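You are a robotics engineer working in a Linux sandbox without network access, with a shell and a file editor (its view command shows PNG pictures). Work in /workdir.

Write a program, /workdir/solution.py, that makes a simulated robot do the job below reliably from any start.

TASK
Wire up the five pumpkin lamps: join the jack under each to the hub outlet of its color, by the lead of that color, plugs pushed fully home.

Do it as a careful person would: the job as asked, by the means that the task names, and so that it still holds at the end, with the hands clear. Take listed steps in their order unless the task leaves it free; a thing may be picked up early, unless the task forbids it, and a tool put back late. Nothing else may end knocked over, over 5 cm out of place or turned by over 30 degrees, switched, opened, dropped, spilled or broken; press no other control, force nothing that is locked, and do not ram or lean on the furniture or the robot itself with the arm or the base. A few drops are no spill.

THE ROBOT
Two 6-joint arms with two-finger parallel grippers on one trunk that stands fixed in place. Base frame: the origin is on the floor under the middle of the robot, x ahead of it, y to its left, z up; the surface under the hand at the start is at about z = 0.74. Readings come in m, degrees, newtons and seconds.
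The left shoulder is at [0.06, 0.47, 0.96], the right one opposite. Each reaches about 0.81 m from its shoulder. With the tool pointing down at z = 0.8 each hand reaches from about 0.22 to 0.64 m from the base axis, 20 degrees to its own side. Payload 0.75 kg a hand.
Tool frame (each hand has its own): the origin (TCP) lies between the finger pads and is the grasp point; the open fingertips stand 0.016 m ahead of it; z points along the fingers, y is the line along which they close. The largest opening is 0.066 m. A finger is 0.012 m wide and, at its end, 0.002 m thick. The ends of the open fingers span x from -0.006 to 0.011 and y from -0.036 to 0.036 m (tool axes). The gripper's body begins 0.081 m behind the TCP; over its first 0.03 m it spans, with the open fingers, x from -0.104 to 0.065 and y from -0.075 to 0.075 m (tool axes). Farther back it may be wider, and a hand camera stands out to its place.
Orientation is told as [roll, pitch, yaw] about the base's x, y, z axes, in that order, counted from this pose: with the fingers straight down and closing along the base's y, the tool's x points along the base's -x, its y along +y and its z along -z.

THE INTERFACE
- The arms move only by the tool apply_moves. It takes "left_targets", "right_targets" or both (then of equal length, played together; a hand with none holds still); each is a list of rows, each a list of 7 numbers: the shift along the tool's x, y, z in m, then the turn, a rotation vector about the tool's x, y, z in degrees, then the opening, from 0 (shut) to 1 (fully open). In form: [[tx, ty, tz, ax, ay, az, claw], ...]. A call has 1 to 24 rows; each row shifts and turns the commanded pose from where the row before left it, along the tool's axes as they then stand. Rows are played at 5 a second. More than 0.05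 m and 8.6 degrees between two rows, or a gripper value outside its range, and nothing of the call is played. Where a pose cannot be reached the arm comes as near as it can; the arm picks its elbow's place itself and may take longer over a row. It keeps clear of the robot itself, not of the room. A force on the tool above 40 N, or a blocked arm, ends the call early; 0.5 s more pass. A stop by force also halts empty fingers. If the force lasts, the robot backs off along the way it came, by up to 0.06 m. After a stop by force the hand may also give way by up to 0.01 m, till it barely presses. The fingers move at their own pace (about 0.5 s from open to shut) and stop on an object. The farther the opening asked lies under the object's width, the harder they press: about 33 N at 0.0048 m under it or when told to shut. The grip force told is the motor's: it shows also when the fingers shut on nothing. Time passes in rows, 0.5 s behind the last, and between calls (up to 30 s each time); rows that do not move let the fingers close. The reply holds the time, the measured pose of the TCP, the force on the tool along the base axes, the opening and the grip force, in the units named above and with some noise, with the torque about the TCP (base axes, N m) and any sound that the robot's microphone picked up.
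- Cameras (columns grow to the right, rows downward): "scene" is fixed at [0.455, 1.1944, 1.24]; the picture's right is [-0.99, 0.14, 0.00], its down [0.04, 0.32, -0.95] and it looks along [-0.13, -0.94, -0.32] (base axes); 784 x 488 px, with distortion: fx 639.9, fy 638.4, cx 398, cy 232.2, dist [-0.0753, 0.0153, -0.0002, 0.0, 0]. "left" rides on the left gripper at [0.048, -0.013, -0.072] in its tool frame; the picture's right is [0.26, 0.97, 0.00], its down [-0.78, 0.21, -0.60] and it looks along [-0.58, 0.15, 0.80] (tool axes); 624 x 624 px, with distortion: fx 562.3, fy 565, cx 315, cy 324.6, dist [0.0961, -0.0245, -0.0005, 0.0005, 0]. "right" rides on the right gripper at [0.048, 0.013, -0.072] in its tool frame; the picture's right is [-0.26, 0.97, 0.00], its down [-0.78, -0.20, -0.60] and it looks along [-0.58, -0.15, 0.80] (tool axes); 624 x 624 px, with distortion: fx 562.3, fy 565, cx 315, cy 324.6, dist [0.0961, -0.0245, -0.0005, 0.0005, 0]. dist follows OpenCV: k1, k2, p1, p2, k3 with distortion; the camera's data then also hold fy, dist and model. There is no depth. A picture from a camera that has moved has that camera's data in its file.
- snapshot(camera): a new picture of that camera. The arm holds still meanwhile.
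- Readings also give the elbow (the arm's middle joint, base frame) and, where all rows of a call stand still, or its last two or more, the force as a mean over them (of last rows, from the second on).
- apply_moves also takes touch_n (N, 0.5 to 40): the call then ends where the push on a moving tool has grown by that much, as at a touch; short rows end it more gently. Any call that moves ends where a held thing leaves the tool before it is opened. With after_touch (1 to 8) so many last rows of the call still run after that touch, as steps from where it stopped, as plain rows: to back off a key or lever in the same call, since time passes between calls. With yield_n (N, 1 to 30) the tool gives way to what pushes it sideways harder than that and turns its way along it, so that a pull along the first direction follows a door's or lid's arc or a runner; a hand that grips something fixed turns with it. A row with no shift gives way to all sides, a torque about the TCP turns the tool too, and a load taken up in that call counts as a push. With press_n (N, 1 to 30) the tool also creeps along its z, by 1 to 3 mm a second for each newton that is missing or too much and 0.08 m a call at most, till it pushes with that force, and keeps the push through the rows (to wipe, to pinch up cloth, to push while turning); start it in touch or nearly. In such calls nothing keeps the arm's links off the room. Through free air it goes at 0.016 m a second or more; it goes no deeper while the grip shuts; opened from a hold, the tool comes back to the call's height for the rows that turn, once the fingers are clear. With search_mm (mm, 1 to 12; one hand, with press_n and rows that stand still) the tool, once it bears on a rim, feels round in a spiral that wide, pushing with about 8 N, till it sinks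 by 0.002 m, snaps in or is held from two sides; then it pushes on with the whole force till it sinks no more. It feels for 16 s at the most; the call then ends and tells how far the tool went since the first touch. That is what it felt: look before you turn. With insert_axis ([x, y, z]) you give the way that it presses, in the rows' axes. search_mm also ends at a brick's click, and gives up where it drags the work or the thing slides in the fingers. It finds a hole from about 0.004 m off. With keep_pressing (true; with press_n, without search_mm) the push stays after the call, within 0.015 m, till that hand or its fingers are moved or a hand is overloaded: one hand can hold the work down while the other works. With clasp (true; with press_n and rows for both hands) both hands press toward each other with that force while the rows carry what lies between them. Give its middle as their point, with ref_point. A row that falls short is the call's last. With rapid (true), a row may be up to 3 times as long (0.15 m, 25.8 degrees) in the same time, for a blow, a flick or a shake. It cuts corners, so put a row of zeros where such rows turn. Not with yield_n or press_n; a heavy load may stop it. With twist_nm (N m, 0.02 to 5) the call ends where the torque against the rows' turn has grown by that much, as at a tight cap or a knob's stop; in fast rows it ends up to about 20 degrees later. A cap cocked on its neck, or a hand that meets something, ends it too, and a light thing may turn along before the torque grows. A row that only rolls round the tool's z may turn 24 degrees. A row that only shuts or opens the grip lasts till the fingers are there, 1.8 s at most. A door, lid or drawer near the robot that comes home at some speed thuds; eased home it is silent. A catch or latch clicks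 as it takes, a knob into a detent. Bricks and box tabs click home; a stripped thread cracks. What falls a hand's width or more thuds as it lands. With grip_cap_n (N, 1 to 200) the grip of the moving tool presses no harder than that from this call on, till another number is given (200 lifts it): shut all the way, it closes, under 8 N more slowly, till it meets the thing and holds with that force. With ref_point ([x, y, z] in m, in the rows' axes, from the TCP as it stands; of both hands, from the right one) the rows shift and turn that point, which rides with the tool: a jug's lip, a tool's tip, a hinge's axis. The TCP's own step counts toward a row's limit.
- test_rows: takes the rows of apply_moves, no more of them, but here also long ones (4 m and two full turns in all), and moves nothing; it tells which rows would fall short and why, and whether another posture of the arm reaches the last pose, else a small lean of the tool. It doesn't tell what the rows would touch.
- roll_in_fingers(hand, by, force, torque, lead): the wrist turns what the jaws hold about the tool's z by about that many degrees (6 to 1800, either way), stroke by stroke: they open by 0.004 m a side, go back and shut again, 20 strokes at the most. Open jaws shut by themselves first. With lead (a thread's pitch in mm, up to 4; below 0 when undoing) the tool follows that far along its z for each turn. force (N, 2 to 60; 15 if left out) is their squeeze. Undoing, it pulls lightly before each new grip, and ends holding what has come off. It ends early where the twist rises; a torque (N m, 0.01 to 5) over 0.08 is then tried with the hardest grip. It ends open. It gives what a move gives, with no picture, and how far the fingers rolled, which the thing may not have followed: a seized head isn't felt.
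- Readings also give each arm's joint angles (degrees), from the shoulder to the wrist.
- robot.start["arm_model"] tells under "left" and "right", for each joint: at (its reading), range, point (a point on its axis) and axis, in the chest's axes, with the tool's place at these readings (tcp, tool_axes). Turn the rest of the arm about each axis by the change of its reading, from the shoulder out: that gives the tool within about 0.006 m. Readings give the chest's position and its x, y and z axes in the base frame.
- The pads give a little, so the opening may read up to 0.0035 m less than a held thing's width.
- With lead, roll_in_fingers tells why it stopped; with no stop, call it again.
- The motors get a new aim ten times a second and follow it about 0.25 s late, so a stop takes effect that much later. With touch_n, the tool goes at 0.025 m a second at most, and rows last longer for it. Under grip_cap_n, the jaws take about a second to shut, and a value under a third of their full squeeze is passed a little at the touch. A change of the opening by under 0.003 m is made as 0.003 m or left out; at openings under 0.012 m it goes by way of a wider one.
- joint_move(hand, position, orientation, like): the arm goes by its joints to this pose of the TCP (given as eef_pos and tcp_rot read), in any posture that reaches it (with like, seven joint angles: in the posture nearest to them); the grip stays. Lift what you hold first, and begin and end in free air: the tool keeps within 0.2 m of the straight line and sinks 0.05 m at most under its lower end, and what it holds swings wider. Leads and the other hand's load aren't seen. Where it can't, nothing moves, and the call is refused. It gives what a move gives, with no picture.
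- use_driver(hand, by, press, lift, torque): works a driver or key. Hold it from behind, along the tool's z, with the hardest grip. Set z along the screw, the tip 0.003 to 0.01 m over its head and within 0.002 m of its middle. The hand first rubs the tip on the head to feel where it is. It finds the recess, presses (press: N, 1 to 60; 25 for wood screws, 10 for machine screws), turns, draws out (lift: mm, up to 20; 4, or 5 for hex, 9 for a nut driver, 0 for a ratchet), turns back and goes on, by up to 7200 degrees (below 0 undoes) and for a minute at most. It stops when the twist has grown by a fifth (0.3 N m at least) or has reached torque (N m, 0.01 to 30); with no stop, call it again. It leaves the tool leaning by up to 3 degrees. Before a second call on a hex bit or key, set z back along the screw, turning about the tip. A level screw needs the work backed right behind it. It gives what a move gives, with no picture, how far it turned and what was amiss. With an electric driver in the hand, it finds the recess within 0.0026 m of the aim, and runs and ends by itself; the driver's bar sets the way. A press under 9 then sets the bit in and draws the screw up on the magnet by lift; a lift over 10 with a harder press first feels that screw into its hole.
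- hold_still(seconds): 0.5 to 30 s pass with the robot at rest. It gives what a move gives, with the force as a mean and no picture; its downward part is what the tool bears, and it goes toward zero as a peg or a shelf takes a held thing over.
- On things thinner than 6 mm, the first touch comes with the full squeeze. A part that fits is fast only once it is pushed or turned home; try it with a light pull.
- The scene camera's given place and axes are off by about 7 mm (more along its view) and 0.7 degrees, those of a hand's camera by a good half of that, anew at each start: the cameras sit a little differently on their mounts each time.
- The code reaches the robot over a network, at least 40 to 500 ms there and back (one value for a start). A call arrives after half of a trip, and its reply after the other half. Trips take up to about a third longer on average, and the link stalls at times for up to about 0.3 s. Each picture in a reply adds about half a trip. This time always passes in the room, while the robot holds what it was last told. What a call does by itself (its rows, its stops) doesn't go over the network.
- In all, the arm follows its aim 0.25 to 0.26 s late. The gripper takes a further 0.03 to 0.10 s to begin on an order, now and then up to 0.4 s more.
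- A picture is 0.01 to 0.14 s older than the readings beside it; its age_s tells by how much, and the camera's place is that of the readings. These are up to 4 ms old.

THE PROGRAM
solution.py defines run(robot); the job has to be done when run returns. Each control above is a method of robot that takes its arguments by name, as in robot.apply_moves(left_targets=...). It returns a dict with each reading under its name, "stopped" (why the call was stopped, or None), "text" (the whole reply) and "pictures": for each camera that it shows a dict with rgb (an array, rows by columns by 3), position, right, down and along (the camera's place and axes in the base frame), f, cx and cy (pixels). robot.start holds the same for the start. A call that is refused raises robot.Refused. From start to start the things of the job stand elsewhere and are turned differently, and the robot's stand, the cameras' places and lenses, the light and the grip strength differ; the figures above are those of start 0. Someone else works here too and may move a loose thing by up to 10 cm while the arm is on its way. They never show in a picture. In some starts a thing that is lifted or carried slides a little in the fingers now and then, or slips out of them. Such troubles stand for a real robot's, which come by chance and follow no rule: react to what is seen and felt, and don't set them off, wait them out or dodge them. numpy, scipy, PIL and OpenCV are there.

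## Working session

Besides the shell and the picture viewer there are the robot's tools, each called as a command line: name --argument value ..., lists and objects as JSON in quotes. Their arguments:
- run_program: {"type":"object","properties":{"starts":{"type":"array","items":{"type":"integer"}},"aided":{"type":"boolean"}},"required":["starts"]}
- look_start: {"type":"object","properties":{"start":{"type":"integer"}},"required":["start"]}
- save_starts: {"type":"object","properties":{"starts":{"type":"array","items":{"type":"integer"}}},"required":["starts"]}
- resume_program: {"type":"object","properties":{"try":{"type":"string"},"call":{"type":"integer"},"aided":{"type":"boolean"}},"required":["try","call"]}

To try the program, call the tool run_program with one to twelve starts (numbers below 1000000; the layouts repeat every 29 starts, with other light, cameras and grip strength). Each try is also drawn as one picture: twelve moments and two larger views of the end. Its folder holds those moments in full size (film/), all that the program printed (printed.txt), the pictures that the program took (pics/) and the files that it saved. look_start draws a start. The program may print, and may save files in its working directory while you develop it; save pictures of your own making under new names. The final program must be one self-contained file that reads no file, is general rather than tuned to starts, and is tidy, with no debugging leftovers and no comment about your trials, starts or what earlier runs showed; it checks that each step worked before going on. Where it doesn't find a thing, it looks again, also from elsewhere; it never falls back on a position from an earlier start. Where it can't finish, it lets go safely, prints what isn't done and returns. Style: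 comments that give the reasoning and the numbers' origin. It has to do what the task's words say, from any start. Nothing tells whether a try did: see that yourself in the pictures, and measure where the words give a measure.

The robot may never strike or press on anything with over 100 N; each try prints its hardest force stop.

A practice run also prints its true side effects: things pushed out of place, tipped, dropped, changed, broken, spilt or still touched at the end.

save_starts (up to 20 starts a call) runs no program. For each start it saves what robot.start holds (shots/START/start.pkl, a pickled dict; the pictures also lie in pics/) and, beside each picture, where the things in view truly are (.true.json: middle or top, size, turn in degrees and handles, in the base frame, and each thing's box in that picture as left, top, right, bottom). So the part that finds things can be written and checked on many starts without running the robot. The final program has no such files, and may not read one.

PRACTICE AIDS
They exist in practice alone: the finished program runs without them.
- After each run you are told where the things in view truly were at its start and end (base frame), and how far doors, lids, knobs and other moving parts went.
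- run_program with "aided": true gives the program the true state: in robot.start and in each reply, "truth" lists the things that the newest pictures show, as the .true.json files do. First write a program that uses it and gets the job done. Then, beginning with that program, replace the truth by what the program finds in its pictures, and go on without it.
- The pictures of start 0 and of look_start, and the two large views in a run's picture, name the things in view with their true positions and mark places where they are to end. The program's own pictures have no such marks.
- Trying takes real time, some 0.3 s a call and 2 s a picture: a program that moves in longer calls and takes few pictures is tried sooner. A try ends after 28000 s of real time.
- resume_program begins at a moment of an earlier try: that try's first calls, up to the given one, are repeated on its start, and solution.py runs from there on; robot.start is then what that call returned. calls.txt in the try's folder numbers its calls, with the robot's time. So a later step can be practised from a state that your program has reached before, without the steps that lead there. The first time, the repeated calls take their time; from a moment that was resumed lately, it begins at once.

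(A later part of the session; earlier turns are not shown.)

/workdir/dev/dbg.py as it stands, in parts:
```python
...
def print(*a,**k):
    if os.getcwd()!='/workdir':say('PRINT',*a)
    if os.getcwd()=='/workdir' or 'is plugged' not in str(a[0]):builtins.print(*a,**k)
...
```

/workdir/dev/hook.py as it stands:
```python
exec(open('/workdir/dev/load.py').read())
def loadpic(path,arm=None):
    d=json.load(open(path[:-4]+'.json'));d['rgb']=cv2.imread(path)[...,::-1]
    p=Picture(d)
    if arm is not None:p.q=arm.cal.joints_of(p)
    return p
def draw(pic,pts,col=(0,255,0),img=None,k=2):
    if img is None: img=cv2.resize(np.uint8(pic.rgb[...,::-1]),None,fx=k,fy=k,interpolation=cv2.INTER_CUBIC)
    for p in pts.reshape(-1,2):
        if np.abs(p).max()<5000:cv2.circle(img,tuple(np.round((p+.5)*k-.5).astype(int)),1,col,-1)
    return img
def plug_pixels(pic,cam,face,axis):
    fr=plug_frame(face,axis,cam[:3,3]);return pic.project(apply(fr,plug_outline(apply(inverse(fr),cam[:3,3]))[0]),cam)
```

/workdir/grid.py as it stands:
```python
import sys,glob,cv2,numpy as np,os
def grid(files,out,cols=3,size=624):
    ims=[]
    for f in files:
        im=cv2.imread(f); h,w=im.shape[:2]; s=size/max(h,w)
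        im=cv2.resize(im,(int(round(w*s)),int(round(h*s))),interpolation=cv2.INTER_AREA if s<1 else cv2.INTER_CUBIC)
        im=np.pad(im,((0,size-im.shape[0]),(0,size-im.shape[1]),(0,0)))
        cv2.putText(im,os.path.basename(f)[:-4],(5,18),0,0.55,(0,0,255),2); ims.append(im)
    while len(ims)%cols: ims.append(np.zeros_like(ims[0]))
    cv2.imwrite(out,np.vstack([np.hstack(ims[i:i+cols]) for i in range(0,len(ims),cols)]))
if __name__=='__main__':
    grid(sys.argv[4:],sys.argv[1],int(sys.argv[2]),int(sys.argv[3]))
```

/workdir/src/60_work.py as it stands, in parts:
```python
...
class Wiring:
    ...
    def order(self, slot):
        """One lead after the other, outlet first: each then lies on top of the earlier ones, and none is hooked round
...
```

run_program --starts '[29,30,31,32,33,34,35,37,38,39,40,41]'

```text
start 29: the program ran to its end; ended at 1100 s after 709 calls; force stops 0; side effects: none; picture: runs/031_start29/film.png
truly, at the start (base frame, m): orange lead middle [0.238, -0.27, 0.744]; orange lead plug middle [0.244, -0.417, 0.746], turned -1.0 degrees; orange lead plug middle [0.289, -0.402, 0.746], turned 4.0 degrees; green lead middle [0.464, 0.297, 0.742]; green lead plug middle [0.419, 0.17, 0.746], turned -22.0 degrees; green lead plug middle [0.455, 0.15, 0.746], turned 147.0 degrees; white lead middle [0.252, -0.269, 0.743]; white lead plug middle [0.281, -0.134, 0.746], turned -23.0 degrees; white lead plug middle [0.314, -0.135, 0.746], turned 159.0 degrees; purple lead middle [0.475, 0.151, 0.743]; purple lead plug middle [0.43, 0.025, 0.746], turned 148.0 degrees; purple lead plug middle [0.466, 0.005, 0.746], turned 148.0 degrees; yellow lead middle [0.339, 0.246, 0.742]; yellow lead plug middle [0.266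, 0.372, 0.746], turned -163.0 degrees; yellow lead plug middle [0.305, 0.387, 0.746], turned -162.0 degrees; battery hub switch middle [0.523, -0.096, 0.802], slid to 0.012 (shut 0.0, open 0.012)
truly, at the end (base frame, m): orange lead middle [0.401, 0.143, 0.776]; orange lead plug middle [0.476, 0.047, 0.77], turned -87.0 degrees; orange lead plug middle [0.536, 0.26, 0.824], turned -91.0 degrees; green lead middle [0.378, 0.088, 0.767]; green lead plug middle [0.476, 0.096, 0.77], turned 86.0 degrees; green lead plug middle [0.536, 0.13, 0.824], turned -89.0 degrees; white lead middle [0.407, -0.009, 0.769]; white lead plug middle [0.476, -0.096, 0.77], turned -89.0 degrees; white lead plug middle [0.536, 0.0, 0.824], turned 91.0 degrees; purple lead middle [0.406, -0.108, 0.766]; purple lead plug middle [0.536, -0.13, 0.824], turned -123.0 degrees; purple lead plug middle [0.476, 0.0, 0.769], turned 100.0 degrees; yellow lead middle [0.45, -0.107, 0.78]; yellow lead plug middle [0.476, -0.048, 0.77], turned -92.0 degrees; yellow lead plug middle [0.536, -0.26, 0.824], turned -89.0 degrees; battery hub switch middle [0.523, -0.096, 0.802], slid to 0.012 (shut 0.0, open 0.012)
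truly, parts that move: battery hub switch slides from 0 (shut) to 12 (open) mm: 12 at the start, 12 to 12 on the way, 12 at the end
The plug in the purple outlet has come loose.
All five lamps are wired up.

start 30: the program ran to its end; ended at 912 s after 682 calls; force stops 0; side effects: none; picture: runs/031_start30/film.png
truly, at the start (base frame, m): orange lead middle [0.301, -0.183, 0.742]; orange lead plug middle [0.275, -0.325, 0.746], turned 176.0 degrees; orange lead plug middle [0.317, -0.327, 0.746], turned 174.0 degrees; green lead middle [0.506, 0.347, 0.742]; green lead plug middle [0.442, 0.217, 0.746], turned -5.0 degrees; green lead plug middle [0.482, 0.204, 0.746], turned 156.0 degrees; white lead middle [0.461, -0.303, 0.742]; white lead plug middle [0.466, -0.159, 0.746], turned 11.0 degrees; white lead plug middle [0.507, -0.166, 0.746], turned 164.0 degrees; purple lead middle [0.338, 0.033, 0.742]; purple lead plug middle [0.345, -0.111, 0.746], turned -172.0 degrees; purple lead plug middle [0.386, -0.103, 0.746], turned -173.0 degrees; yellow lead middle [0.39, 0.261, 0.742]; yellow lead plug middle [0.377, 0.405, 0.746], turned 173.0 degrees; yellow lead plug middle [0.419, 0.403, 0.746], turned 173.0 degrees; battery hub switch middle [0.523, -0.046, 0.802], slid to 0.012 (shut 0.0, open 0.012)
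truly, at the end (base frame, m): orange lead middle [0.404, 0.223, 0.78]; orange lead plug middle [0.476, 0.097, 0.77], turned -87.0 degrees; orange lead plug middle [0.536, 0.31, 0.824], turned 88.0 degrees; green lead middle [0.393, 0.222, 0.765]; green lead plug middle [0.476, 0.146, 0.77], turned 92.0 degrees; green lead plug middle [0.536, 0.18, 0.824], turned -96.0 degrees; white lead middle [0.392, 0.048, 0.766]; white lead plug middle [0.476, -0.046, 0.77], turned 66.0 degrees; white lead plug middle [0.536, 0.05, 0.823], turned 85.0 degrees; purple lead middle [0.376, -0.036, 0.766]; purple lead plug middle [0.536, -0.08, 0.824], turned 92.0 degrees; purple lead plug middle [0.476, 0.05, 0.77], turned 93.0 degrees; yellow lead middle [0.403, -0.113, 0.781]; yellow lead plug middle [0.476, 0.003, 0.77], turned -96.0 degrees; battery hub switch middle [0.523, -0.046, 0.802], slid to 0.012 (shut 0.0, open 0.012)
truly, parts that move: battery hub switch slides from 0 (shut) to 12 (open) mm: 12 at the start, 12 to 12 on the way, 12 at the end
The plug in the purple jack has come loose.
All five lamps are wired up.

start 31: the program ran to its end; ended at 1088 s after 781 calls; force stops 0; side effects: none; picture: runs/031_start31/film.png
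truly, at the start (base frame, m): orange lead middle [0.26, -0.221, 0.742]; orange lead plug middle [0.246, -0.365, 0.746], turned -180.0 degrees; orange lead plug middle [0.288, -0.363, 0.746], turned 179.0 degrees; green lead middle [0.385, 0.382, 0.742]; green lead plug middle [0.437, 0.247, 0.746], turned 43.0 degrees; green lead plug middle [0.473, 0.267, 0.746], turned -157.0 degrees; white lead middle [0.488, -0.397, 0.742]; white lead plug middle [0.478, -0.252, 0.746], turned 17.0 degrees; white lead plug middle [0.52, -0.256, 0.746], turned 170.0 degrees; purple lead middle [0.373, -0.056, 0.742]; purple lead plug middle [0.443, -0.182, 0.746], turned -147.0 degrees; purple lead plug middle [0.476, -0.156, 0.746], turned -146.0 degrees; yellow lead middle [0.297, 0.287, 0.742]; yellow lead plug middle [0.258, 0.427, 0.746], turned -177.0 degrees; yellow lead plug middle [0.3, 0.432, 0.746], turned -177.0 degrees; battery hub switch middle [0.523, -0.096, 0.802], slid to 0.012 (shut 0.0, open 0.012)
truly, at the end (base frame, m): orange lead middle [0.441, 0.095, 0.798]; orange lead plug middle [0.476, 0.048, 0.77], turned 91.0 degrees; orange lead plug middle [0.536, 0.259, 0.824], turned 92.0 degrees; green lead middle [0.439, 0.051, 0.8]; green lead plug middle [0.476, 0.096, 0.769], turned -102.0 degrees; green lead plug middle [0.536, 0.13, 0.824], turned 97.0 degrees; white lead middle [0.39, -0.002, 0.768]; white lead plug middle [0.477, -0.096, 0.77], turned 85.0 degrees; white lead plug middle [0.536, 0.0, 0.823], turned 85.0 degrees; purple lead middle [0.377, -0.091, 0.766]; purple lead plug middle [0.536, -0.13, 0.824], turned -89.0 degrees; purple lead plug middle [0.476, 0.0, 0.77], turned 92.0 degrees; yellow lead middle [0.454, -0.077, 0.807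]; yellow lead plug middle [0.476, -0.047, 0.77], turned -95.0 degrees; yellow lead plug middle [0.537, -0.26, 0.824], turned -90.0 degrees; battery hub switch middle [0.523, -0.096, 0.802], slid to 0.012 (shut 0.0, open 0.012)
truly, parts that move: battery hub switch slides from 0 (shut) to 12 (open) mm: 12 at the start, 12 to 12 on the way, 12 at the end
Setback: the plug didn't go into the white jack.
All five lamps are wired up.

start 32: the program ran to its end; ended at 941 s after 703 calls; force stops 0; side effects: none; picture: runs/031_start32/film.png
truly, at the start (base frame, m): orange lead middle [0.279, -0.214, 0.742]; orange lead plug middle [0.234, -0.351, 0.746], turned 168.0 degrees; orange lead plug middle [0.275, -0.358, 0.746], turned 166.0 degrees; green lead middle [0.317, 0.431, 0.742]; green lead plug middle [0.324, 0.287, 0.746], turned 24.0 degrees; green lead plug middle [0.365, 0.295, 0.746], turned -174.0 degrees; white lead middle [0.449, -0.285, 0.742]; white lead plug middle [0.353, -0.177, 0.746], turned 55.0 degrees; white lead plug middle [0.389, -0.154, 0.746], turned -152.0 degrees; purple lead middle [0.373, 0.064, 0.742]; purple lead plug middle [0.358, -0.08, 0.746], turned 180.0 degrees; purple lead plug middle [0.4, -0.078, 0.746], turned 178.0 degrees; yellow lead middle [0.234, 0.292, 0.742]; yellow lead plug middle [0.224, 0.436, 0.746], turned 172.0 degrees; yellow lead plug middle [0.266, 0.433, 0.746], turned 171.0 degrees; battery hub switch middle [0.473, -0.046, 0.802], slid to 0.012 (shut 0.0, open 0.012)
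truly, at the end (base frame, m): orange lead middle [0.352, 0.223, 0.781]; orange lead plug middle [0.426, 0.097, 0.77], turned -88.0 degrees; orange lead plug middle [0.486, 0.31, 0.824], turned 90.0 degrees; green lead middle [0.343, 0.211, 0.768]; green lead plug middle [0.486, 0.18, 0.824], turned -85.0 degrees; green lead plug middle [0.426, 0.146, 0.77], turned -98.0 degrees; white lead middle [0.344, 0.046, 0.764]; white lead plug middle [0.427, -0.046, 0.77], turned -87.0 degrees; white lead plug middle [0.486, 0.05, 0.823], turned -80.0 degrees; purple lead middle [0.331, -0.042, 0.769]; purple lead plug middle [0.486, -0.08, 0.824], turned -89.0 degrees; purple lead plug middle [0.426, 0.05, 0.77], turned 98.0 degrees; yellow lead middle [0.345, -0.088, 0.775]; yellow lead plug middle [0.486, -0.21, 0.823], turned 78.0 degrees; yellow lead plug middle [0.426, 0.002, 0.77], turned -84.0 degrees; battery hub switch middle [0.473, -0.046, 0.802], slid to 0.012 (shut 0.0, open 0.012)
truly, parts that move: battery hub switch slides from 0 (shut) to 12 (open) mm: 12 at the start, 12 to 12 on the way, 12 at the end
Setback: the plug didn't go into the white jack.
All five lamps are wired up.

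start 33: the program ran to its end; ended at 1017 s after 691 calls; force stops 0; side effects: none; picture: runs/031_start33/film.png
truly, at the start (base frame, m): orange lead middle [0.383, -0.271, 0.744]; orange lead plug middle [0.282, -0.372, 0.746], turned 155.0 degrees; orange lead plug middle [0.316, -0.4, 0.746], turned 154.0 degrees; green lead middle [0.424, 0.39, 0.742]; green lead plug middle [0.415, 0.246, 0.746], turned 46.0 degrees; green lead plug middle [0.456, 0.249, 0.746], turned 178.0 degrees; white lead middle [0.309, -0.265, 0.742]; white lead plug middle [0.254, -0.132, 0.746], turned 39.0 degrees; white lead plug middle [0.294, -0.121, 0.746], turned -174.0 degrees; purple lead middle [0.405, 0.122, 0.742]; purple lead plug middle [0.365, 0.0, 0.746], turned 145.0 degrees; purple lead plug middle [0.399, -0.024, 0.746], turned 143.0 degrees; yellow lead middle [0.284, 0.205, 0.742]; yellow lead plug middle [0.267, 0.349, 0.746], turned 175.0 degrees; yellow lead plug middle [0.309, 0.348, 0.746], turned 174.0 degrees; battery hub switch middle [0.523, -0.096, 0.802], slid to 0.012 (shut 0.0, open 0.012)
truly, at the end (base frame, m): orange lead middle [0.399, 0.177, 0.777]; orange lead plug middle [0.476, 0.048, 0.77], turned -91.0 degrees; orange lead plug middle [0.537, 0.26, 0.824], turned 89.0 degrees; green lead middle [0.383, 0.103, 0.763]; green lead plug middle [0.537, 0.13, 0.824], turned 109.0 degrees; green lead plug middle [0.476, 0.096, 0.77], turned -98.0 degrees; white lead middle [0.391, -0.009, 0.766]; white lead plug middle [0.476, -0.096, 0.77], turned -107.0 degrees; white lead plug middle [0.536, 0.0, 0.824], turned 85.0 degrees; purple lead middle [0.393, -0.09, 0.766]; purple lead plug middle [0.476, 0.0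, 0.77], turned -73.0 degrees; purple lead plug middle [0.536, -0.13, 0.824], turned 90.0 degrees; yellow lead middle [0.405, -0.172, 0.775]; yellow lead plug middle [0.476, -0.048, 0.77], turned -91.0 degrees; yellow lead plug middle [0.537, -0.26, 0.824], turned 87.0 degrees; battery hub switch middle [0.523, -0.096, 0.802], slid to 0.012 (shut 0.0, open 0.012)
truly, parts that move: battery hub switch slides from 0 (shut) to 12 (open) mm: 12 at the start, 12 to 12 on the way, 12 at the end
The plug in the green jack has come loose.
All five lamps are wired up.

start 34: the program ran to its end; ended at 909 s after 644 calls; force stops 0; side effects: none; picture: runs/031_start34/film.png
truly, at the start (base frame, m): orange lead middle [0.406, -0.138, 0.742]; orange lead plug middle [0.382, -0.281, 0.746], turned 176.0 degrees; orange lead plug middle [0.424, -0.282, 0.746], turned 176.0 degrees; green lead middle [0.372, 0.375, 0.743]; green lead plug middle [0.382, 0.228, 0.746], turned -1.0 degrees; green lead plug middle [0.42, 0.244, 0.746], turned -159.0 degrees; white lead middle [0.414, -0.276, 0.742]; white lead plug middle [0.403, -0.132, 0.746], turned 15.0 degrees; white lead plug middle [0.445, -0.135, 0.746], turned 170.0 degrees; purple lead middle [0.364, 0.161, 0.743]; purple lead plug middle [0.339, 0.02, 0.746], turned 5.0 degrees; purple lead plug middle [0.382, 0.016, 0.746], turned -1.0 degrees; yellow lead middle [0.325, 0.265, 0.743]; yellow lead plug middle [0.259, 0.394, 0.746], turned -161.0 degrees; yellow lead plug middle [0.299, 0.408, 0.746], turned -162.0 degrees; battery hub switch middle [0.523, -0.046, 0.802], slid to 0.012 (shut 0.0, open 0.012)
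truly, at the end (base frame, m): orange lead middle [0.44, 0.146, 0.783]; orange lead plug middle [0.537, 0.31, 0.824], turned -90.0 degrees; orange lead plug middle [0.476, 0.097, 0.77], turned -88.0 degrees; green lead middle [0.38, 0.144, 0.776]; green lead plug middle [0.536, 0.18, 0.823], turned -79.0 degrees; green lead plug middle [0.476, 0.146, 0.77], turned 150.0 degrees; white lead middle [0.398, -0.024, 0.771]; white lead plug middle [0.476, -0.046, 0.77], turned -88.0 degrees; white lead plug middle [0.536, 0.049, 0.824], turned 91.0 degrees; purple lead middle [0.407, -0.045, 0.772]; purple lead plug middle [0.536, -0.08, 0.824], turned -118.0 degrees; purple lead plug middle [0.476, 0.05, 0.769], turned -99.0 degrees; yellow lead middle [0.418, -0.101, 0.791]; yellow lead plug middle [0.476, 0.002, 0.77], turned -93.0 degrees; yellow lead plug middle [0.536, -0.21, 0.824], turned 90.0 degrees; battery hub switch middle [0.523, -0.046, 0.802], slid to 0.012 (shut 0.0, open 0.012)
truly, parts that move: battery hub switch slides from 0 (shut) to 12 (open) mm: 12 at the start, 12 to 12 on the way, 12 at the end
All five lamps are wired up.

start 35: the program ran to its end; ended at 1185 s after 843 calls; force stops 0; side effects: none; picture: runs/031_start35/film.png
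truly, at the start (base frame, m): orange lead middle [0.277, -0.249, 0.742]; orange lead plug middle [0.236, -0.387, 0.746], turned 169.0 degrees; orange lead plug middle [0.278, -0.393, 0.746], turned 168.0 degrees; green lead middle [0.306, 0.282, 0.742]; green lead plug middle [0.237, 0.154, 0.746], turned -6.0 degrees; green lead plug middle [0.276, 0.14, 0.746], turned 154.0 degrees; white lead middle [0.425, -0.252, 0.742]; white lead plug middle [0.386, -0.123, 0.746], turned 27.0 degrees; white lead plug middle [0.424, -0.104, 0.746], turned -157.0 degrees; purple lead middle [0.304, 0.094, 0.742]; purple lead plug middle [0.263, -0.045, 0.746], turned 167.0 degrees; purple lead plug middle [0.304, -0.051, 0.746], turned 167.0 degrees; yellow lead middle [0.287, 0.41, 0.742]; yellow lead plug middle [0.298, 0.555, 0.746], turned 163.0 degrees; yellow lead plug middle [0.339, 0.545, 0.746], turned 163.0 degrees; battery hub switch middle [0.473, -0.046, 0.802], slid to 0.012 (shut 0.0, open 0.012)
truly, at the end (base frame, m): orange lead middle [0.349, 0.225, 0.767]; orange lead plug middle [0.486, 0.31, 0.825], turned -77.0 degrees; orange lead plug middle [0.426, 0.098, 0.769], turned 103.0 degrees; green lead middle [0.358, 0.231, 0.764]; green lead plug middle [0.487, 0.18, 0.824], turned -90.0 degrees; green lead plug middle [0.427, 0.146, 0.77], turned 93.0 degrees; white lead middle [0.337, 0.039, 0.768]; white lead plug middle [0.426, -0.046, 0.77], turned 88.0 degrees; white lead plug middle [0.486, 0.05, 0.824], turned 89.0 degrees; purple lead middle [0.328, -0.046, 0.764]; purple lead plug middle [0.426, 0.05, 0.769], turned 112.0 degrees; yellow lead middle [0.344, -0.124, 0.772]; yellow lead plug middle [0.486, -0.211, 0.824], turned 88.0 degrees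; yellow lead plug middle [0.426, 0.002, 0.77], turned -94.0 degrees
truly, parts that move: battery hub switch slides from 0 (shut) to 12 (open) mm: 12 at the start, 12 to 12 on the way, 12 at the end
Setback: the plug didn't go into the orange outlet.
Setback: the plug didn't go into the yellow outlet.
All five lamps are wired up.

start 37: the program ran to its end; ended at 1033 s after 687 calls; force stops 0; side effects: none; picture: runs/031_start37/film.png
truly, at the start (base frame, m): orange lead middle [0.298, -0.213, 0.742]; orange lead plug middle [0.259, -0.352, 0.746], turned 170.0 degrees; orange lead plug middle [0.3, -0.357, 0.746], turned 169.0 degrees; green lead middle [0.464, 0.3, 0.742]; green lead plug middle [0.37, 0.189, 0.746], turned -20.0 degrees; green lead plug middle [0.406, 0.167, 0.746], turned 142.0 degrees; white lead middle [0.384, -0.394, 0.742]; white lead plug middle [0.424, -0.254, 0.746], turned -3.0 degrees; white lead plug middle [0.462, -0.272, 0.746], turned 150.0 degrees; purple lead middle [0.423, 0.037, 0.742]; purple lead plug middle [0.356, -0.082, 0.746], turned 141.0 degrees; purple lead plug middle [0.39, -0.106, 0.746], turned 142.0 degrees; yellow lead middle [0.285, 0.181, 0.742]; yellow lead plug middle [0.264, 0.324, 0.746], turned 176.0 degrees; yellow lead plug middle [0.306, 0.324, 0.746], turned 176.0 degrees; battery hub switch middle [0.523, -0.146, 0.802], slid to 0.012 (shut 0.0, open 0.012)
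truly, at the end (base frame, m): orange lead middle [0.407, 0.125, 0.78]; orange lead plug middle [0.476, -0.002, 0.77], turned -83.0 degrees; orange lead plug middle [0.536, 0.21, 0.824], turned 91.0 degrees; green lead middle [0.402, 0.129, 0.763]; green lead plug middle [0.476, 0.046, 0.77], turned 93.0 degrees; white lead middle [0.398, -0.043, 0.767]; white lead plug middle [0.536, -0.05, 0.823], turned 81.0 degrees; white lead plug middle [0.477, -0.146, 0.77], turned 89.0 degrees; purple lead middle [0.39, -0.145, 0.764]; purple lead plug middle [0.476, -0.05, 0.77], turned 91.0 degrees; purple lead plug middle [0.536, -0.18, 0.824], turned 97.0 degrees; yellow lead middle [0.409, -0.228, 0.774]; yellow lead plug middle [0.476, -0.097, 0.77], turned -92.0 degrees; yellow lead plug middle [0.536, -0.31, 0.824], turned -90.0 degrees
truly, parts that move: battery hub switch slides from 0 (shut) to 12 (open) mm: 12 at the start, 12 to 12 on the way, 12 at the end
Setback: the plug didn't go into the orange outlet.
All five lamps are wired up.

start 38: the program ran to its end; ended at 1305 s after 789 calls; force stops 0; side effects: none; picture: runs/031_start38/film.png
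truly, at the start (base frame, m): orange lead middle [0.311, -0.158, 0.742]; orange lead plug middle [0.275, -0.298, 0.746], turned 168.0 degrees; orange lead plug middle [0.317, -0.303, 0.746], turned 173.0 degrees; green lead middle [0.223, 0.217, 0.733]; green lead plug middle [0.26, 0.078, 0.746], turned -154.0 degrees; green lead plug middle [0.298, 0.096, 0.746], turned -154.0 degrees; white lead middle [0.488, -0.35, 0.742]; white lead plug middle [0.463, -0.22, 0.746], turned 40.0 degrees; white lead plug middle [0.501, -0.203, 0.746], turned -160.0 degrees; purple lead middle [0.389, 0.099, 0.742]; purple lead plug middle [0.291, -0.009, 0.746], turned 141.0 degrees; purple lead plug middle [0.325, -0.029, 0.746], turned 142.0 degrees; yellow lead middle [0.341, 0.242, 0.742]; yellow lead plug middle [0.287, 0.376, 0.746], turned -172.0 degrees; yellow lead plug middle [0.328, 0.386, 0.746], turned -171.0 degrees; battery hub switch middle [0.523, -0.096, 0.802], slid to 0.012 (shut 0.0, open 0.012)
truly, at the end (base frame, m): orange lead middle [0.414, 0.171, 0.784]; orange lead plug middle [0.476, 0.048, 0.77], turned -93.0 degrees; orange lead plug middle [0.537, 0.26, 0.824], turned 91.0 degrees; green lead middle [0.395, 0.167, 0.777]; green lead plug middle [0.476, 0.096, 0.77], turned -88.0 degrees; green lead plug middle [0.536, 0.13, 0.824], turned 100.0 degrees; white lead middle [0.401, 0.008, 0.768]; white lead plug middle [0.536, 0.0, 0.824], turned 89.0 degrees; white lead plug middle [0.476, -0.096, 0.77], turned 91.0 degrees; purple lead middle [0.389, -0.094, 0.765]; purple lead plug middle [0.476, 0.001, 0.769], turned -122.0 degrees; purple lead plug middle [0.536, -0.13, 0.824], turned -98.0 degrees; yellow lead middle [0.403, -0.173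, 0.772]; yellow lead plug middle [0.476, -0.048, 0.77], turned -91.0 degrees; yellow lead plug middle [0.536, -0.26, 0.824], turned -90.0 degrees; battery hub switch middle [0.523, -0.096, 0.802], slid to 0.012 (shut 0.0, open 0.012)
truly, parts that move: battery hub switch slides from 0 (shut) to 12 (open) mm: 12 at the start, 12 to 12 on the way, 12 at the end
The plug in the purple outlet has come loose.
The plug in the green outlet has come loose.
All five lamps are wired up.

start 39: the program ran to its end; ended at 831 s after 621 calls; force stops 0; side effects: none; picture: runs/031_start39/film.png
truly, at the start (base frame, m): orange lead middle [0.33, -0.375, 0.742]; orange lead plug middle [0.394, -0.506, 0.746], turned -148.0 degrees; orange lead plug middle [0.428, -0.482, 0.746], turned -150.0 degrees; green lead middle [0.39, 0.387, 0.742]; green lead plug middle [0.356, 0.246, 0.746], turned 10.0 degrees; green lead plug middle [0.398, 0.242, 0.746], turned 175.0 degrees; white lead middle [0.502, -0.416, 0.742]; white lead plug middle [0.429, -0.291, 0.746], turned 44.0 degrees; white lead plug middle [0.468, -0.276, 0.746], turned -163.0 degrees; purple lead middle [0.331, 0.086, 0.742]; purple lead plug middle [0.374, -0.053, 0.746], turned -168.0 degrees; purple lead plug middle [0.411, -0.034, 0.746], turned -158.0 degrees; yellow lead middle [0.324, 0.189, 0.744]; yellow lead plug middle [0.254, 0.315, 0.746], turned -156.0 degrees; yellow lead plug middle [0.293, 0.331, 0.746], turned -159.0 degrees; battery hub switch middle [0.523, -0.096, 0.802], slid to 0.012 (shut 0.0, open 0.012)
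truly, at the end (base frame, m): orange lead middle [0.412, 0.18, 0.78]; orange lead plug middle [0.476, 0.048, 0.77], turned -89.0 degrees; orange lead plug middle [0.537, 0.26, 0.824], turned 90.0 degrees; green lead middle [0.408, 0.182, 0.765]; green lead plug middle [0.537, 0.13, 0.824], turned -90.0 degrees; green lead plug middle [0.477, 0.096, 0.77], turned 64.0 degrees; white lead middle [0.392, -0.001, 0.765]; white lead plug middle [0.476, -0.096, 0.77], turned 76.0 degrees; white lead plug middle [0.536, 0.0, 0.823], turned 84.0 degrees; purple lead middle [0.384, -0.108, 0.762]; purple lead plug middle [0.476, 0.0, 0.769], turned -129.0 degrees; yellow lead middle [0.413, -0.16, 0.777]; yellow lead plug middle [0.476, -0.048, 0.769], turned -87.0 degrees; yellow lead plug middle [0.536, -0.26, 0.825], turned -90.0 degrees
truly, parts that move: battery hub switch slides from 0 (shut) to 12 (open) mm: 12 at the start, 12 to 12 on the way, 12 at the end
All five lamps are wired up.

start 40: the program ran to its end; ended at 956 s after 674 calls; force stops 0; side effects: none; picture: runs/031_start40/film.png
truly, at the start (base frame, m): orange lead middle [0.415, -0.404, 0.743]; orange lead plug middle [0.39, -0.55, 0.746], turned -96.0 degrees; orange lead plug middle [0.433, -0.543, 0.746], turned -8.0 degrees; green lead middle [0.425, 0.31, 0.742]; green lead plug middle [0.457, 0.169, 0.746], turned 34.0 degrees; green lead plug middle [0.496, 0.184, 0.746], turned -164.0 degrees; white lead middle [0.409, -0.421, 0.744]; white lead plug middle [0.484, -0.302, 0.746], turned -179.0 degrees; white lead plug middle [0.516, -0.319, 0.746], turned -41.0 degrees; purple lead middle [0.446, -0.08, 0.742]; purple lead plug middle [0.388, -0.203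, 0.746], turned 144.0 degrees; purple lead plug middle [0.423, -0.226, 0.746], turned 145.0 degrees; yellow lead middle [0.283, 0.136, 0.742]; yellow lead plug middle [0.285, 0.281, 0.746], turned 167.0 degrees; yellow lead plug middle [0.326, 0.274, 0.746], turned 166.0 degrees; battery hub switch middle [0.523, -0.146, 0.802], slid to 0.012 (shut 0.0, open 0.012)
truly, at the end (base frame, m): orange lead middle [0.449, 0.029, 0.814]; orange lead plug middle [0.536, 0.21, 0.824], turned -90.0 degrees; orange lead plug middle [0.476, -0.002, 0.77], turned 143.0 degrees; green lead middle [0.378, 0.076, 0.768]; green lead plug middle [0.536, 0.08, 0.824], turned 101.0 degrees; green lead plug middle [0.476, 0.046, 0.77], turned 95.0 degrees; white lead middle [0.422, -0.072, 0.801]; white lead plug middle [0.476, -0.146, 0.77], turned 77.0 degrees; white lead plug middle [0.536, -0.05, 0.824], turned 83.0 degrees; purple lead middle [0.429, -0.077, 0.768]; purple lead plug middle [0.476, -0.05, 0.77], turned -77.0 degrees; yellow lead middle [0.433, -0.155, 0.802]; yellow lead plug middle [0.476, -0.098, 0.77], turned -88.0 degrees; yellow lead plug middle [0.536, -0.31, 0.824], turned -91.0 degrees
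truly, parts that move: battery hub switch slides from 0 (shut) to 12 (open) mm: 12 at the start, 12 to 12 on the way, 12 at the end
All five lamps are wired up.

start 41: the program ran to its end; ended at 991 s after 714 calls; force stops 0; side effects: none; picture: runs/031_start41/film.png
truly, at the start (base frame, m): orange lead middle [0.259, -0.285, 0.742]; orange lead plug middle [0.269, -0.429, 0.746], turned -171.0 degrees; orange lead plug middle [0.31, -0.42, 0.746], turned -171.0 degrees; green lead middle [0.473, 0.382, 0.742]; green lead plug middle [0.46, 0.238, 0.746], turned 16.0 degrees; green lead plug middle [0.502, 0.24, 0.746], turned -177.0 degrees; white lead middle [0.438, -0.311, 0.742]; white lead plug middle [0.472, -0.171, 0.746], turned 0.0 degrees; white lead plug middle [0.511, -0.186, 0.746], turned 153.0 degrees; purple lead middle [0.338, -0.056, 0.742]; purple lead plug middle [0.38, -0.194, 0.746], turned -154.0 degrees; purple lead plug middle [0.418, -0.176, 0.746], turned -158.0 degrees; yellow lead middle [0.328, 0.174, 0.742]; yellow lead plug middle [0.283, 0.312, 0.746], turned -174.0 degrees; yellow lead plug middle [0.325, 0.319, 0.746], turned -175.0 degrees; battery hub switch middle [0.523, -0.096, 0.802], slid to 0.012 (shut 0.0, open 0.012)
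truly, at the end (base frame, m): orange lead middle [0.424, 0.16, 0.772]; orange lead plug middle [0.476, 0.047, 0.77], turned -86.0 degrees; orange lead plug middle [0.537, 0.26, 0.824], turned 89.0 degrees; green lead middle [0.38, 0.096, 0.766]; green lead plug middle [0.474, 0.096, 0.77], turned -88.0 degrees; green lead plug middle [0.536, 0.13, 0.824], turned -89.0 degrees; white lead middle [0.403, -0.092, 0.773]; white lead plug middle [0.476, -0.096, 0.77], turned 88.0 degrees; white lead plug middle [0.536, 0.0, 0.824], turned 90.0 degrees; purple lead middle [0.381, -0.099, 0.763]; purple lead plug middle [0.536, -0.13, 0.824], turned -56.0 degrees; purple lead plug middle [0.476, 0.0, 0.769], turned -98.0 degrees; yellow lead middle [0.403, -0.176, 0.775]; yellow lead plug middle [0.476, -0.048, 0.77], turned -91.0 degrees; yellow lead plug middle [0.536, -0.261, 0.824], turned 2.0 degrees; battery hub switch middle [0.523, -0.096, 0.802], slid to 0.012 (shut 0.0, open 0.012)
truly, parts that move: battery hub switch slides from 0 (shut) to 12 (open) mm: 12 at the start, 12 to 12 on the way, 12 at the end
The plug in the orange jack has come loose.
All five lamps are wired up.
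```

```bash
cd /workdir && cat runs/031_start41/log.txt | grep "inspect\|   end\|PRINT\|!!" | grep -v "heard: snap" | cut -c1-150; for s in 29 30 33 38; do echo == $s; n=$(grep -n inspect runs/031_start$s/log.txt | head -1 | cut -d: -f1); tail -n +$n runs/031_start$s/log.txt | grep "inspect\|   end\|PRINT\|!!" | awk '!($2=="inspect" && $5<1.0 && $5>-0.2 && $7>0.8)' | cut -c1-120; done
```

```text
[139]    end [ 7.2 -0.8  0.7] True [-13.7   5.5   3.2]
[142] PRINT The green outlet is plugged.
[208]    end [ 6.8 -1.   0.1] True [-13.2   4.4  -2.2]
[211] PRINT The green jack is plugged.
[253]    end [ 8.5  0.7 -0.1] True [-15.6  -7.8  -3.4]
[256] PRINT The purple outlet is plugged.
[297]    end [7.3 0.6 2.1] True [-16.4  -7.2  -0.8]
[300] PRINT The purple jack is plugged.
[340]    end [7.7 1.  1.7] True [-18.5  -7.8   3. ]
[343] PRINT The white outlet is plugged.
[390]   !! ['stopped in row 1 (right hand): the arm was blocked; the commanded pose is now the measured one']
[416]    end [7.7 0.5 1.6] True [-20.6  -9.4  -1.8]
[419] PRINT The white jack is plugged.
[461]    end [ 8.1 -0.   2.8] True [-14.8   7.1  -1.5]
[464] PRINT The yellow outlet is plugged.
[531]    end [8.5 0.1 0.2] True [-13.8  -3.3  -3.2]
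[534] PRINT The yellow jack is plugged.
[578]    end [8.3 0.  2.3] True [-20.2  -4.6  -2.7]
[581] PRINT The orange outlet is plugged.
[645]    end [ 6.2 -0.6 -0.3] True [-13.7   3.6  -1.8]
[648] PRINT The orange jack is plugged.
[651]   inspect 0 gap 0.3 score 0.76 31 [0.5 0.4 0.5] [ 0.  -0.1] False
[654]   inspect 1 gap 0.2 score 0.93 30 [0.1 0.2 0.2] [-0.6  0. ] False
[657]   inspect 2 gap 0.8 score 0.95 31 [ 0.3 -0.1  0.5] [-0.6  0.8] False
[660]   inspect 3 gap 0.5 score 0.94 30 [0.4 0.1 0.2] [ 2.2 -0.9] False
[663]   inspect 4 gap 0.8 score 0.97 20 [-3.8  1.8  5.1] [ 0.4 -1.3] False
[667]   inspect 5 gap 1.1 score 0.95 32 [-0.9  0.6 -0.6] [ 1.1 -0.6] False
[670]   inspect 5 gap 0.7 score 0.95 32 [-1.  -1.2  0.7] [2.3 0. ] False
[673]   inspect 6 gap 0.1 score 0.95 32 [-0.4 -0.8  0.4] [ 1.6 -0.7] False
[676]   inspect 7 gap 0.2 score 0.95 31 [-0.7 -1.6  0.4] [0.6 0.1] False
[680]   inspect 8 gap 1.0 score 0.94 32 [0.  0.1 0.1] [ 0.5 -0.4] False
[683]   inspect 9 gap 1.8 score 0.95 31 [-1.5 -0.8 -0.1] [-0.6  1.9] False
[686]   inspect 9 gap 1.8 score 0.95 30 [-1.2  0.2  0.4] [-2.9  1.5] False
[686] PRINT The plug in the orange jack has come loose.
[706]    end [15.2 -1.5  2.7] False [-24.2   6.8  -0.4]
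[712]   inspect 9 gap 0.1 score 0.99 30 [-1.6 -0.6  0.2] [-0.4 -0.3] False
[714] PRINT All five lamps are wired up.
== 29
[646]   inspect 0 gap 0.5 score 0.78 26 [-1.1  0.7  0.6] [-0.1 -0. ] False
[649]   inspect 1 gap -0.2 score 0.72 27 [-0.6  0.3  0.3] [-0.6  0.7] False
[652]   inspect 2 gap 2.8 score 0.93 30 [-0.6  0.1  0.3] [0.8 0. ] False
[655]   inspect 2 gap 2.9 score 0.94 31 [-0.5  0.1  0.1] [0.5 0.1] False
[655] PRINT The plug in the purple outlet has come loose.
[679]   !! ['stopped in row 1 (left hand): the arm was blocked; the commanded pose is now the measured one']
[709] PRINT All five lamps are wired up.
== 30
[623]   inspect 1 gap -1.5 score 0.92 18 [-6.3  6.2  3.2] [-0.1 -0.2] False
[639]   inspect 6 gap 1.5 score 0.96 31 [-0.2 -0.   0.1] [ 0.1 -0.5] False
[642]   inspect 6 gap 1.3 score 0.95 31 [ 0.  -0.4  0.4] [-0.1 -0.2] False
[642] PRINT The plug in the purple jack has come loose.
[664]    end [14.6  1.   1.5] False [-23.2  -4.   -2.1]
[680]   inspect 9 gap 1.0 score 0.99 31 [-0.6  0.7  0.6] [-1.2  0.9] False
[682] PRINT All five lamps are wired up.
== 33
[657]   inspect 8 gap 1.1 score 0.98 32 [-0.3 -0.3 -0.4] [1.8 1.7] False
[660]   inspect 8 gap 1.4 score 0.99 32 [-0.2  0.8  0.2] [-0.6  0.8] False
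[660] PRINT The plug in the green jack has come loose.
[680]    end [13.4 -0.4  0.6] False [-36.4  15.9   2.9]
[691] PRINT All five lamps are wired up.
== 38
[697]   inspect 2 gap 1.3 score 0.88 30 [-0.2  0.1 -0.2] [0.5 1. ] False
[700]   inspect 2 gap 1.2 score 0.94 32 [-0.5  0.1  0.6] [0.2 0.3] False
[700] PRINT The plug in the purple outlet has come loose.
[725]   !! ['stopped in row 1 (left hand): the arm was blocked; the commanded pose is now the measured one']
[736]   inspect 4 gap 1.6 score 0.96 31 [ 0.3  0.4 -0.8] [-0.5  0.6] False
[739]   inspect 4 gap 1.2 score 0.98 32 [ 0.5 -0.6 -0.6] [-1.3  1.1] False
[739] PRINT The plug in the green outlet has come loose.
[764]    end [17.3 -1.7  2.9] False [-21.2   2.1  -2.3]
[789] PRINT All five lamps are wired up.
```

```bash
cd /workdir && cat > dev/g1.py <<'E'
import glob,re,sys,numpy as np
rows=[]
num=lambda s:[float(x) for x in re.findall(r'-?\d+\.?\d*(?:e[-+]?\d+)?',s)]
for f in sorted(sum((glob.glob('/workdir/runs/%s_*/log.txt'%r) for r in sys.argv[1:]),[])):
    ends={};gaps={};slot=None;hist=[];order=[]
    for l in open(f):
        w=l.split()
        if len(w)<2:continue
        if w[1]=='==':slot=int(w[3]);hand='left' if 'left' in l else 'right'
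        if w[1]=='line':hist=[]
        if w[1]=='push':hist.append(num(l)[1:])
        if w[1]=='end' and 'True' in l and slot is not None and slot not in gaps:ends[slot]=(num(l)[1:],hist,hand,num(l)[0]);order.append(slot)
        if w[1]=='inspect' and slot is not None:
            v=num(l)
            if int(v[1]) in ends and v[3]>0.72 and v[4]>24 and v[0]>ends[int(v[1])][3] and len(gaps.setdefault(int(v[1]),[]))<2 and (not gaps[int(v[1])] or v[0]-gaps[int(v[1])][-1][1]<6):gaps[int(v[1])].append((v[2],v[0]))
            elif int(v[1]) in gaps and not gaps[int(v[1])]:del gaps[int(v[1])]
    for s,g in gaps.items():
        e,h,hand,c=ends[s]
        rows.append((np.mean([x[0] for x in g]),f.split('/')[3],s,hand,order.index(s),c,e[0],h[-1][0],h[-2][0],h[-1][3],e[3],h[0][4]-e[3]))
rows.sort(reverse=True)
for r in rows[:22]:print('%.1f %s slot %d %s order %d call %d end %.1f before %.1f %.1f push %.1f  fx %.1f endpush %.1f'%r)
a=np.array([[r[0],*r[6:]] for r in rows]);print(len(a));
for name,v in (('end',a[:,1]),('jump',a[:,1]-a[:,2]),('push',a[:,4]),('endpush',a[:,6])):
    q=np.percentile(v,[0,10,25,50,75,100]);print(name,[('%.1f-%.1f'%(l,h),round(a[(v>=l)&(v<=h),0].mean(),2)) for l,h in zip(q,q[1:])])
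E
python3 dev/g1.py 030 031; awk '{n=substr($1,2)+0; if(n>=636&&n<=648)print}' runs/031_start41/log.txt | cut -c1-120;  awk '{n=substr($1,2)+0; if(n>=690&&n<=708)print}' runs/031_start41/log.txt | cut -c1-120
```

```text
2.8 031_start29 slot 2 left order 0 call 170 end 7.7 before 3.7 3.4 push 16.9  fx -15.1 endpush 11.0
2.0 030_start28 slot 8 left order 5 call 358 end 7.7 before 4.5 4.3 push 14.2  fx -14.7 endpush 9.6
1.8 031_start41 slot 9 left order 9 call 645 end 6.2 before 15.2 12.7 push 31.2  fx -13.7 endpush 8.4
1.4 031_start38 slot 4 left order 0 call 162 end 5.1 before 2.5 2.4 push 12.5  fx -9.5 endpush 5.5
1.4 030_start21 slot 6 right order 1 call 184 end 7.3 before 4.6 4.1 push 15.8  fx -13.5 endpush 9.1
1.2 031_start38 slot 2 left order 2 call 249 end 6.9 before 4.3 3.9 push 16.2  fx -13.3 endpush 9.1
1.2 031_start33 slot 8 left order 3 call 315 end 7.3 before 3.6 3.2 push 15.7  fx -17.1 endpush 11.4
1.2 030_start28 slot 4 left order 4 call 316 end 5.9 before 2.7 2.7 push 12.9  fx -12.1 endpush 7.2
1.2 030_start25 slot 1 left order 8 call 515 end 6.1 before 2.8 2.6 push 11.4  fx -11.8 endpush 8.2
1.1 030_start36 slot 9 left order 9 call 656 end 7.4 before 4.6 3.9 push 14.4  fx -13.9 endpush 8.9
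1.0 031_start41 slot 8 left order 1 call 208 end 6.8 before 5.0 3.1 push 7.2  fx -13.2 endpush 8.3
1.0 031_start31 slot 1 left order 8 call 677 end 7.1 before 3.4 3.3 push 9.2  fx -18.7 endpush 13.3
1.0 031_start30 slot 9 left order 8 call 614 end 8.0 before 14.6 12.7 push 25.1  fx -13.2 endpush 9.5
1.0 030_start23 slot 7 right order 5 call 380 end 7.1 before 4.2 4.1 push 14.6  fx -14.2 endpush 8.6
1.0 030_start22 slot 1 left order 6 call 445 end 7.2 before 3.8 3.5 push 12.8  fx -13.3 endpush 8.3
1.0 030_start20 slot 4 left order 0 call 165 end 6.6 before 2.8 2.6 push 13.8  fx -15.6 endpush 12.1
1.0 030_start20 slot 0 right order 4 call 358 end 7.3 before 3.9 3.9 push 12.4  fx -13.9 endpush 10.0
0.9 031_start35 slot 3 left order 6 call 512 end 9.1 before 5.4 5.0 push 13.7  fx -15.6 endpush 11.8
0.9 031_start41 slot 5 right order 7 call 531 end 8.5 before 5.7 5.5 push 14.7  fx -13.8 endpush 9.6
0.9 031_start38 slot 3 right order 6 call 483 end 7.5 before 4.3 4.1 push 13.4  fx -13.2 endpush 8.7
0.9 031_start37 slot 1 left order 8 call 584 end 7.4 before 3.6 3.4 push 13.8  fx -10.0 endpush 5.4
0.9 031_start29 slot 5 right order 7 call 524 end 8.8 before 5.6 5.5 push 11.9  fx -14.6 endpush 10.0
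228
end [('5.1-6.9', np.float64(0.66)), ('6.9-7.4', np.float64(0.66)), ('7.4-8.3', np.float64(0.56)), ('8.3-9.0', np.float64(0.41)), ('9.0-11.2', np.float64(0.33))]
jump [('-9.4-2.2', np.float64(0.5)), ('2.2-3.0', np.float64(0.54)), ('3.0-3.6', np.float64(0.57)), ('3.6-3.9', np.float64(0.48)), ('3.9-6.1', np.float64(0.37))]
push [('4.0-9.7', np.float64(0.45)), ('9.7-12.5', np.float64(0.49)), ('12.5-14.0', np.float64(0.57)), ('14.0-15.4', np.float64(0.42)), ('15.4-33.4', np.float64(0.47))]
endpush [('4.9-8.3', np.float64(0.63)), ('8.3-9.1', np.float64(0.57)), ('9.1-10.7', np.float64(0.51)), ('10.7-12.3', np.float64(0.48)), ('12.3-24.0', np.float64(0.39))]
[636]    push [-0.9 -0.2 -0.3] 3.1 [-8.4  3.4  1.1] 0.0113
[637]    push [-0.6 -0.2 -0.2] 4.2 [-9.5  3.6  0.1] 0.0113
[638]    push [ 0.7 -0.4 -0.1] 2.4 [-7.7  1.8  0.4] 0.0113
[639]    push [ 0.8 -0.4 -0.2] 4.3 [-9.6  2.2  2. ] 0.0113
[640]    push [ 0.9 -0.4 -0.2] 7.4 [-12.7   3.9   1. ] 0.0113
[641]    push [ 2.4 -0.3 -0.2] 7.0 [-12.3   3.   -0.2] 0.0113
[642]    push [ 2.6 -0.2 -0.3] 8.8 [-14.1   4.8   1.8] 0.0113
[643]    push [ 2.9 -0.4 -0.3] 11.0 [-16.3   5.    1.6] 0.0113
[644]    push [ 4.  -0.7 -0.6] 12.0 [-17.3   3.7   2.2] 0.0113
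[645]   !! ['heard: snap']
[645]    end [ 6.2 -0.6 -0.3] True [-13.7   3.6  -1.8]
[648] PRINT The orange jack is plugged.
[648] mark t=907 [0, 1, 2, 3, 4, 5, 6, 7, 8, 9]
[648]     route 0.875 0 2
[692]   down [-0.5 -0.5 -1. ] [ 4.4 -3.  -2.8]
[693]   width 0.0113
[693]    push [8.2 0.  0. ] 0.0 [ 7.  -2.  -0.4] 0.0113
[694]    push [8.2 0.  0. ] 4.7 [ 2.3 -1.   0.3] 0.0113
[695]    push [ 8.2  0.  -0. ] 5.3 [ 1.7 -1.8 -0.2] 0.0113
[696]    push [ 8.2 -0.1 -0. ] 9.9 [-2.9  1.7 -0.3] 0.0113
[697]    push [ 8.2 -0.2  0.1] 13.5 [-6.5  2.7 -3.1] 0.0113
[698]    push [ 8.2 -0.2  0.1] 16.3 [-9.3  2.5 -2.1] 0.0113
[699]    push [ 8.6 -0.3  0.3] 18.5 [-11.5   4.1  -1.8] 0.0113
[700]    push [ 9.6 -0.6  1. ] 22.1 [-15.1   2.9   0.1] 0.0113
[701]    push [ 9.7 -0.6  1. ] 25.4 [-18.4   6.1   0.1] 0.0113
[702]    push [ 9.7 -0.7  0.9] 28.7 [-21.7   6.3  -0.5] 0.0113
[703]    push [ 9.9 -0.8  1.1] 31.8 [-24.8   5.3  -0.3] 0.0113
[704]    push [10. -1.  1.] 33.9 [-26.9   6.7   0.4] 0.0113
[705]    push [12.7 -1.4  2.4] 30.9 [-23.9   5.9  -0.3] 0.0113
[706]    push [15.2 -1.5  2.7] 31.2 [-24.2   6.8  -0.4] 0.0115
[706]    end [15.2 -1.5  2.7] False [-24.2   6.8  -0.4]
```

```bash
cd /workdir && cat dev/s3.py | head -40; ls runs/031_start41/pics | tail -30 | tr '\n' ' '; cat pics.py
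```

```text
exec(open('/workdir/dev/s1.py').read().split("if __name__")[0])
import io,contextlib
G=[]
for run in sorted(glob.glob('runs/024_*'))[int(sys.argv[1])::2]:
    run=run[5:]
    for l in open(f'runs/{run}/log.txt'):
        m=re.match(r'\[(\d+)\]\s+inspect (\d) gap (\S+)',l)
        if m:
            with contextlib.redirect_stdout(io.StringIO()):g,sc,h,ag=test(run,int(m[1]),int(m[2]),False)
            if sc>.75:G.append(g*1e3)
            if sc<.8 or g>0.0011:print(run,m[1],m[2],'old',m[3],'new %.1f %.2f'%(g*1e3,sc),h,ag)
print(np.mean(G),np.std(G),len(G),np.percentile(G,[0,5,50,95,100]))
if sys.argv[1]=='0':
  for run in ('023_start7','023_start8','023_start12'):
    for l in open(f'runs/{run}/log.txt'):
        m=re.match(r'\[(\d+)\]\s+inspect (\d)',l)
        if m:test(run,int(m[1]),int(m[2]))
  for n,s in zip((731,734,738,741,744),range(5,10)):test('023_start6',n,s)
678_left.json 678_left.png 682_left.json 682_left.png 706_left.json 706_left.png 709_left.json 709_left.png 712_left.json 712_left.png 715_left.json 715_left.png 719_left.json 719_left.png 723_right.json 723_right.png 726_right.json 726_right.png 729_right.json 729_right.png 732_right.json 732_right.png 736_left.json 736_left.png 739_left.json 739_left.png 742_left.json 742_left.png 769_left.json 769_left.png """pics.py RUN COLS SIZE call... : montage of the snapshots at (or just before) these calls"""
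import sys,glob,re,os
from grid import grid
def table(run):
    d=glob.glob('/workdir/runs/%s*'%run)[0]
    calls=[int(re.match(r'\s*(\d+)',l).group(1)) for l in open(d+'/calls.txt') if 'snapshot' in l]
    files=[f for f in sorted(glob.glob(d+'/pics/*.png'),key=lambda f:int(os.path.basename(f).split('_')[0])) if not os.path.basename(f).startswith('000')]
    return dict(zip(calls[len(calls)-len(files):],files))
def at(run,call):
    t=table(run);return t[max(c for c in t if c<=int(call))]
if __name__=='__main__':
    grid([at(sys.argv[1],c) for c in sys.argv[4:]],'/workdir/viz/g.png',int(sys.argv[2]),int(sys.argv[3]))
```

```bash
cd /workdir && cat dev/s1.py
```

```text
exec(open('/workdir/dev/hook.py').read())
import re,sys,glob;sys.path.insert(0,'/workdir');from pics import at
def crop(pic,px,txt,R=110):
    c=px.mean(0);r=max(np.abs(px-c).max()*1.2,30);k=R/r
    A=np.array([[k,0,R-k*c[0]],[0,k,R-k*c[1]]]);im=cv2.warpAffine(np.uint8(255*(pic.rgb[...,::-1]/255)**.7),A,(2*R,2*R),flags=cv2.INTER_CUBIC)
    for p in (px-c)*k+R:cv2.circle(im,tuple(np.round(p).astype(int)),1,(255,255,0),-1)
    cv2.putText(im,txt,(3,15),0,.45,(0,0,255),2);return im
def px(pic,cam,f,a):
    fr=plug_frame(f,a,cam[:3,3]);return pic.project(apply(fr,plug_edges(apply(inverse(fr),cam[:3,3]))[0]),cam)
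ims=[]
def test(run,n,slot,show=True):
    states=sorted(int(re.search(r'_(\d+).pkl',f)[1]) for f in glob.glob(f'runs/{run}/state_*.pkl'))
    job=unmark(f'runs/{run}/state_%d.pkl'%max([s for s in states if s<n] or states[:1]));S=job.station
    f=at(run,n);a=S.arms['right' in f];pic=loadpic(f,a);cam=a.cal.camera(pic.q);J=S.slot_pose(slot)
    fm=finger_mask(pic,a.cal.mount(),0.066)
    sh,ag=fit_rings(pic,cam,S.fixture,fm|plug_mask(pic,cam,J[:3,3],J[:3,0],0.002),[slot]);J=J@pose(sh)
    g,sc=fit_seated(pic,cam,J,fm);ax=fit_seated.axis;h=hole_shows(pic,cam,J)
    ang=np.degrees(angle_between(J[:3,3]-cam[:3,3],J[:3,0]))
    print(run,n,slot,'ang %.0f'%ang,sh*1e3,ag,'gap %.1f'%(g*1e3),np.degrees((ax@J[:3,:3])[1:]),'%.2f'%sc,h)
    if show:ims.append(crop(pic,np.vstack([px(pic,cam,J[:3,3]-ax*g,ax),pic.project(apply(J,RING[::3]),cam)]),'%d s%d %.1f %.2f'%(n,slot,g*1e3,sc)))
    return g,sc,h,ag
def save(n=7):
    while len(ims)%n or not ims:ims.append(np.zeros_like(ims[0]))
    cv2.imwrite('viz/g.png',np.vstack([np.hstack(ims[i:i+n]) for i in range(0,len(ims),n)]))
if __name__=='__main__':
  for run in ('023_start7','023_start8','023_start12'):
    for l in open(f'runs/{run}/log.txt'):
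        m=re.match(r'\[(\d+)\]\s+inspect (\d)',l)
        if m:test(run,int(m[1]),int(m[2]))
  for n,s in zip((731,734,738,741,744),range(5,10)):test('023_start6',n,s)
  save()
```

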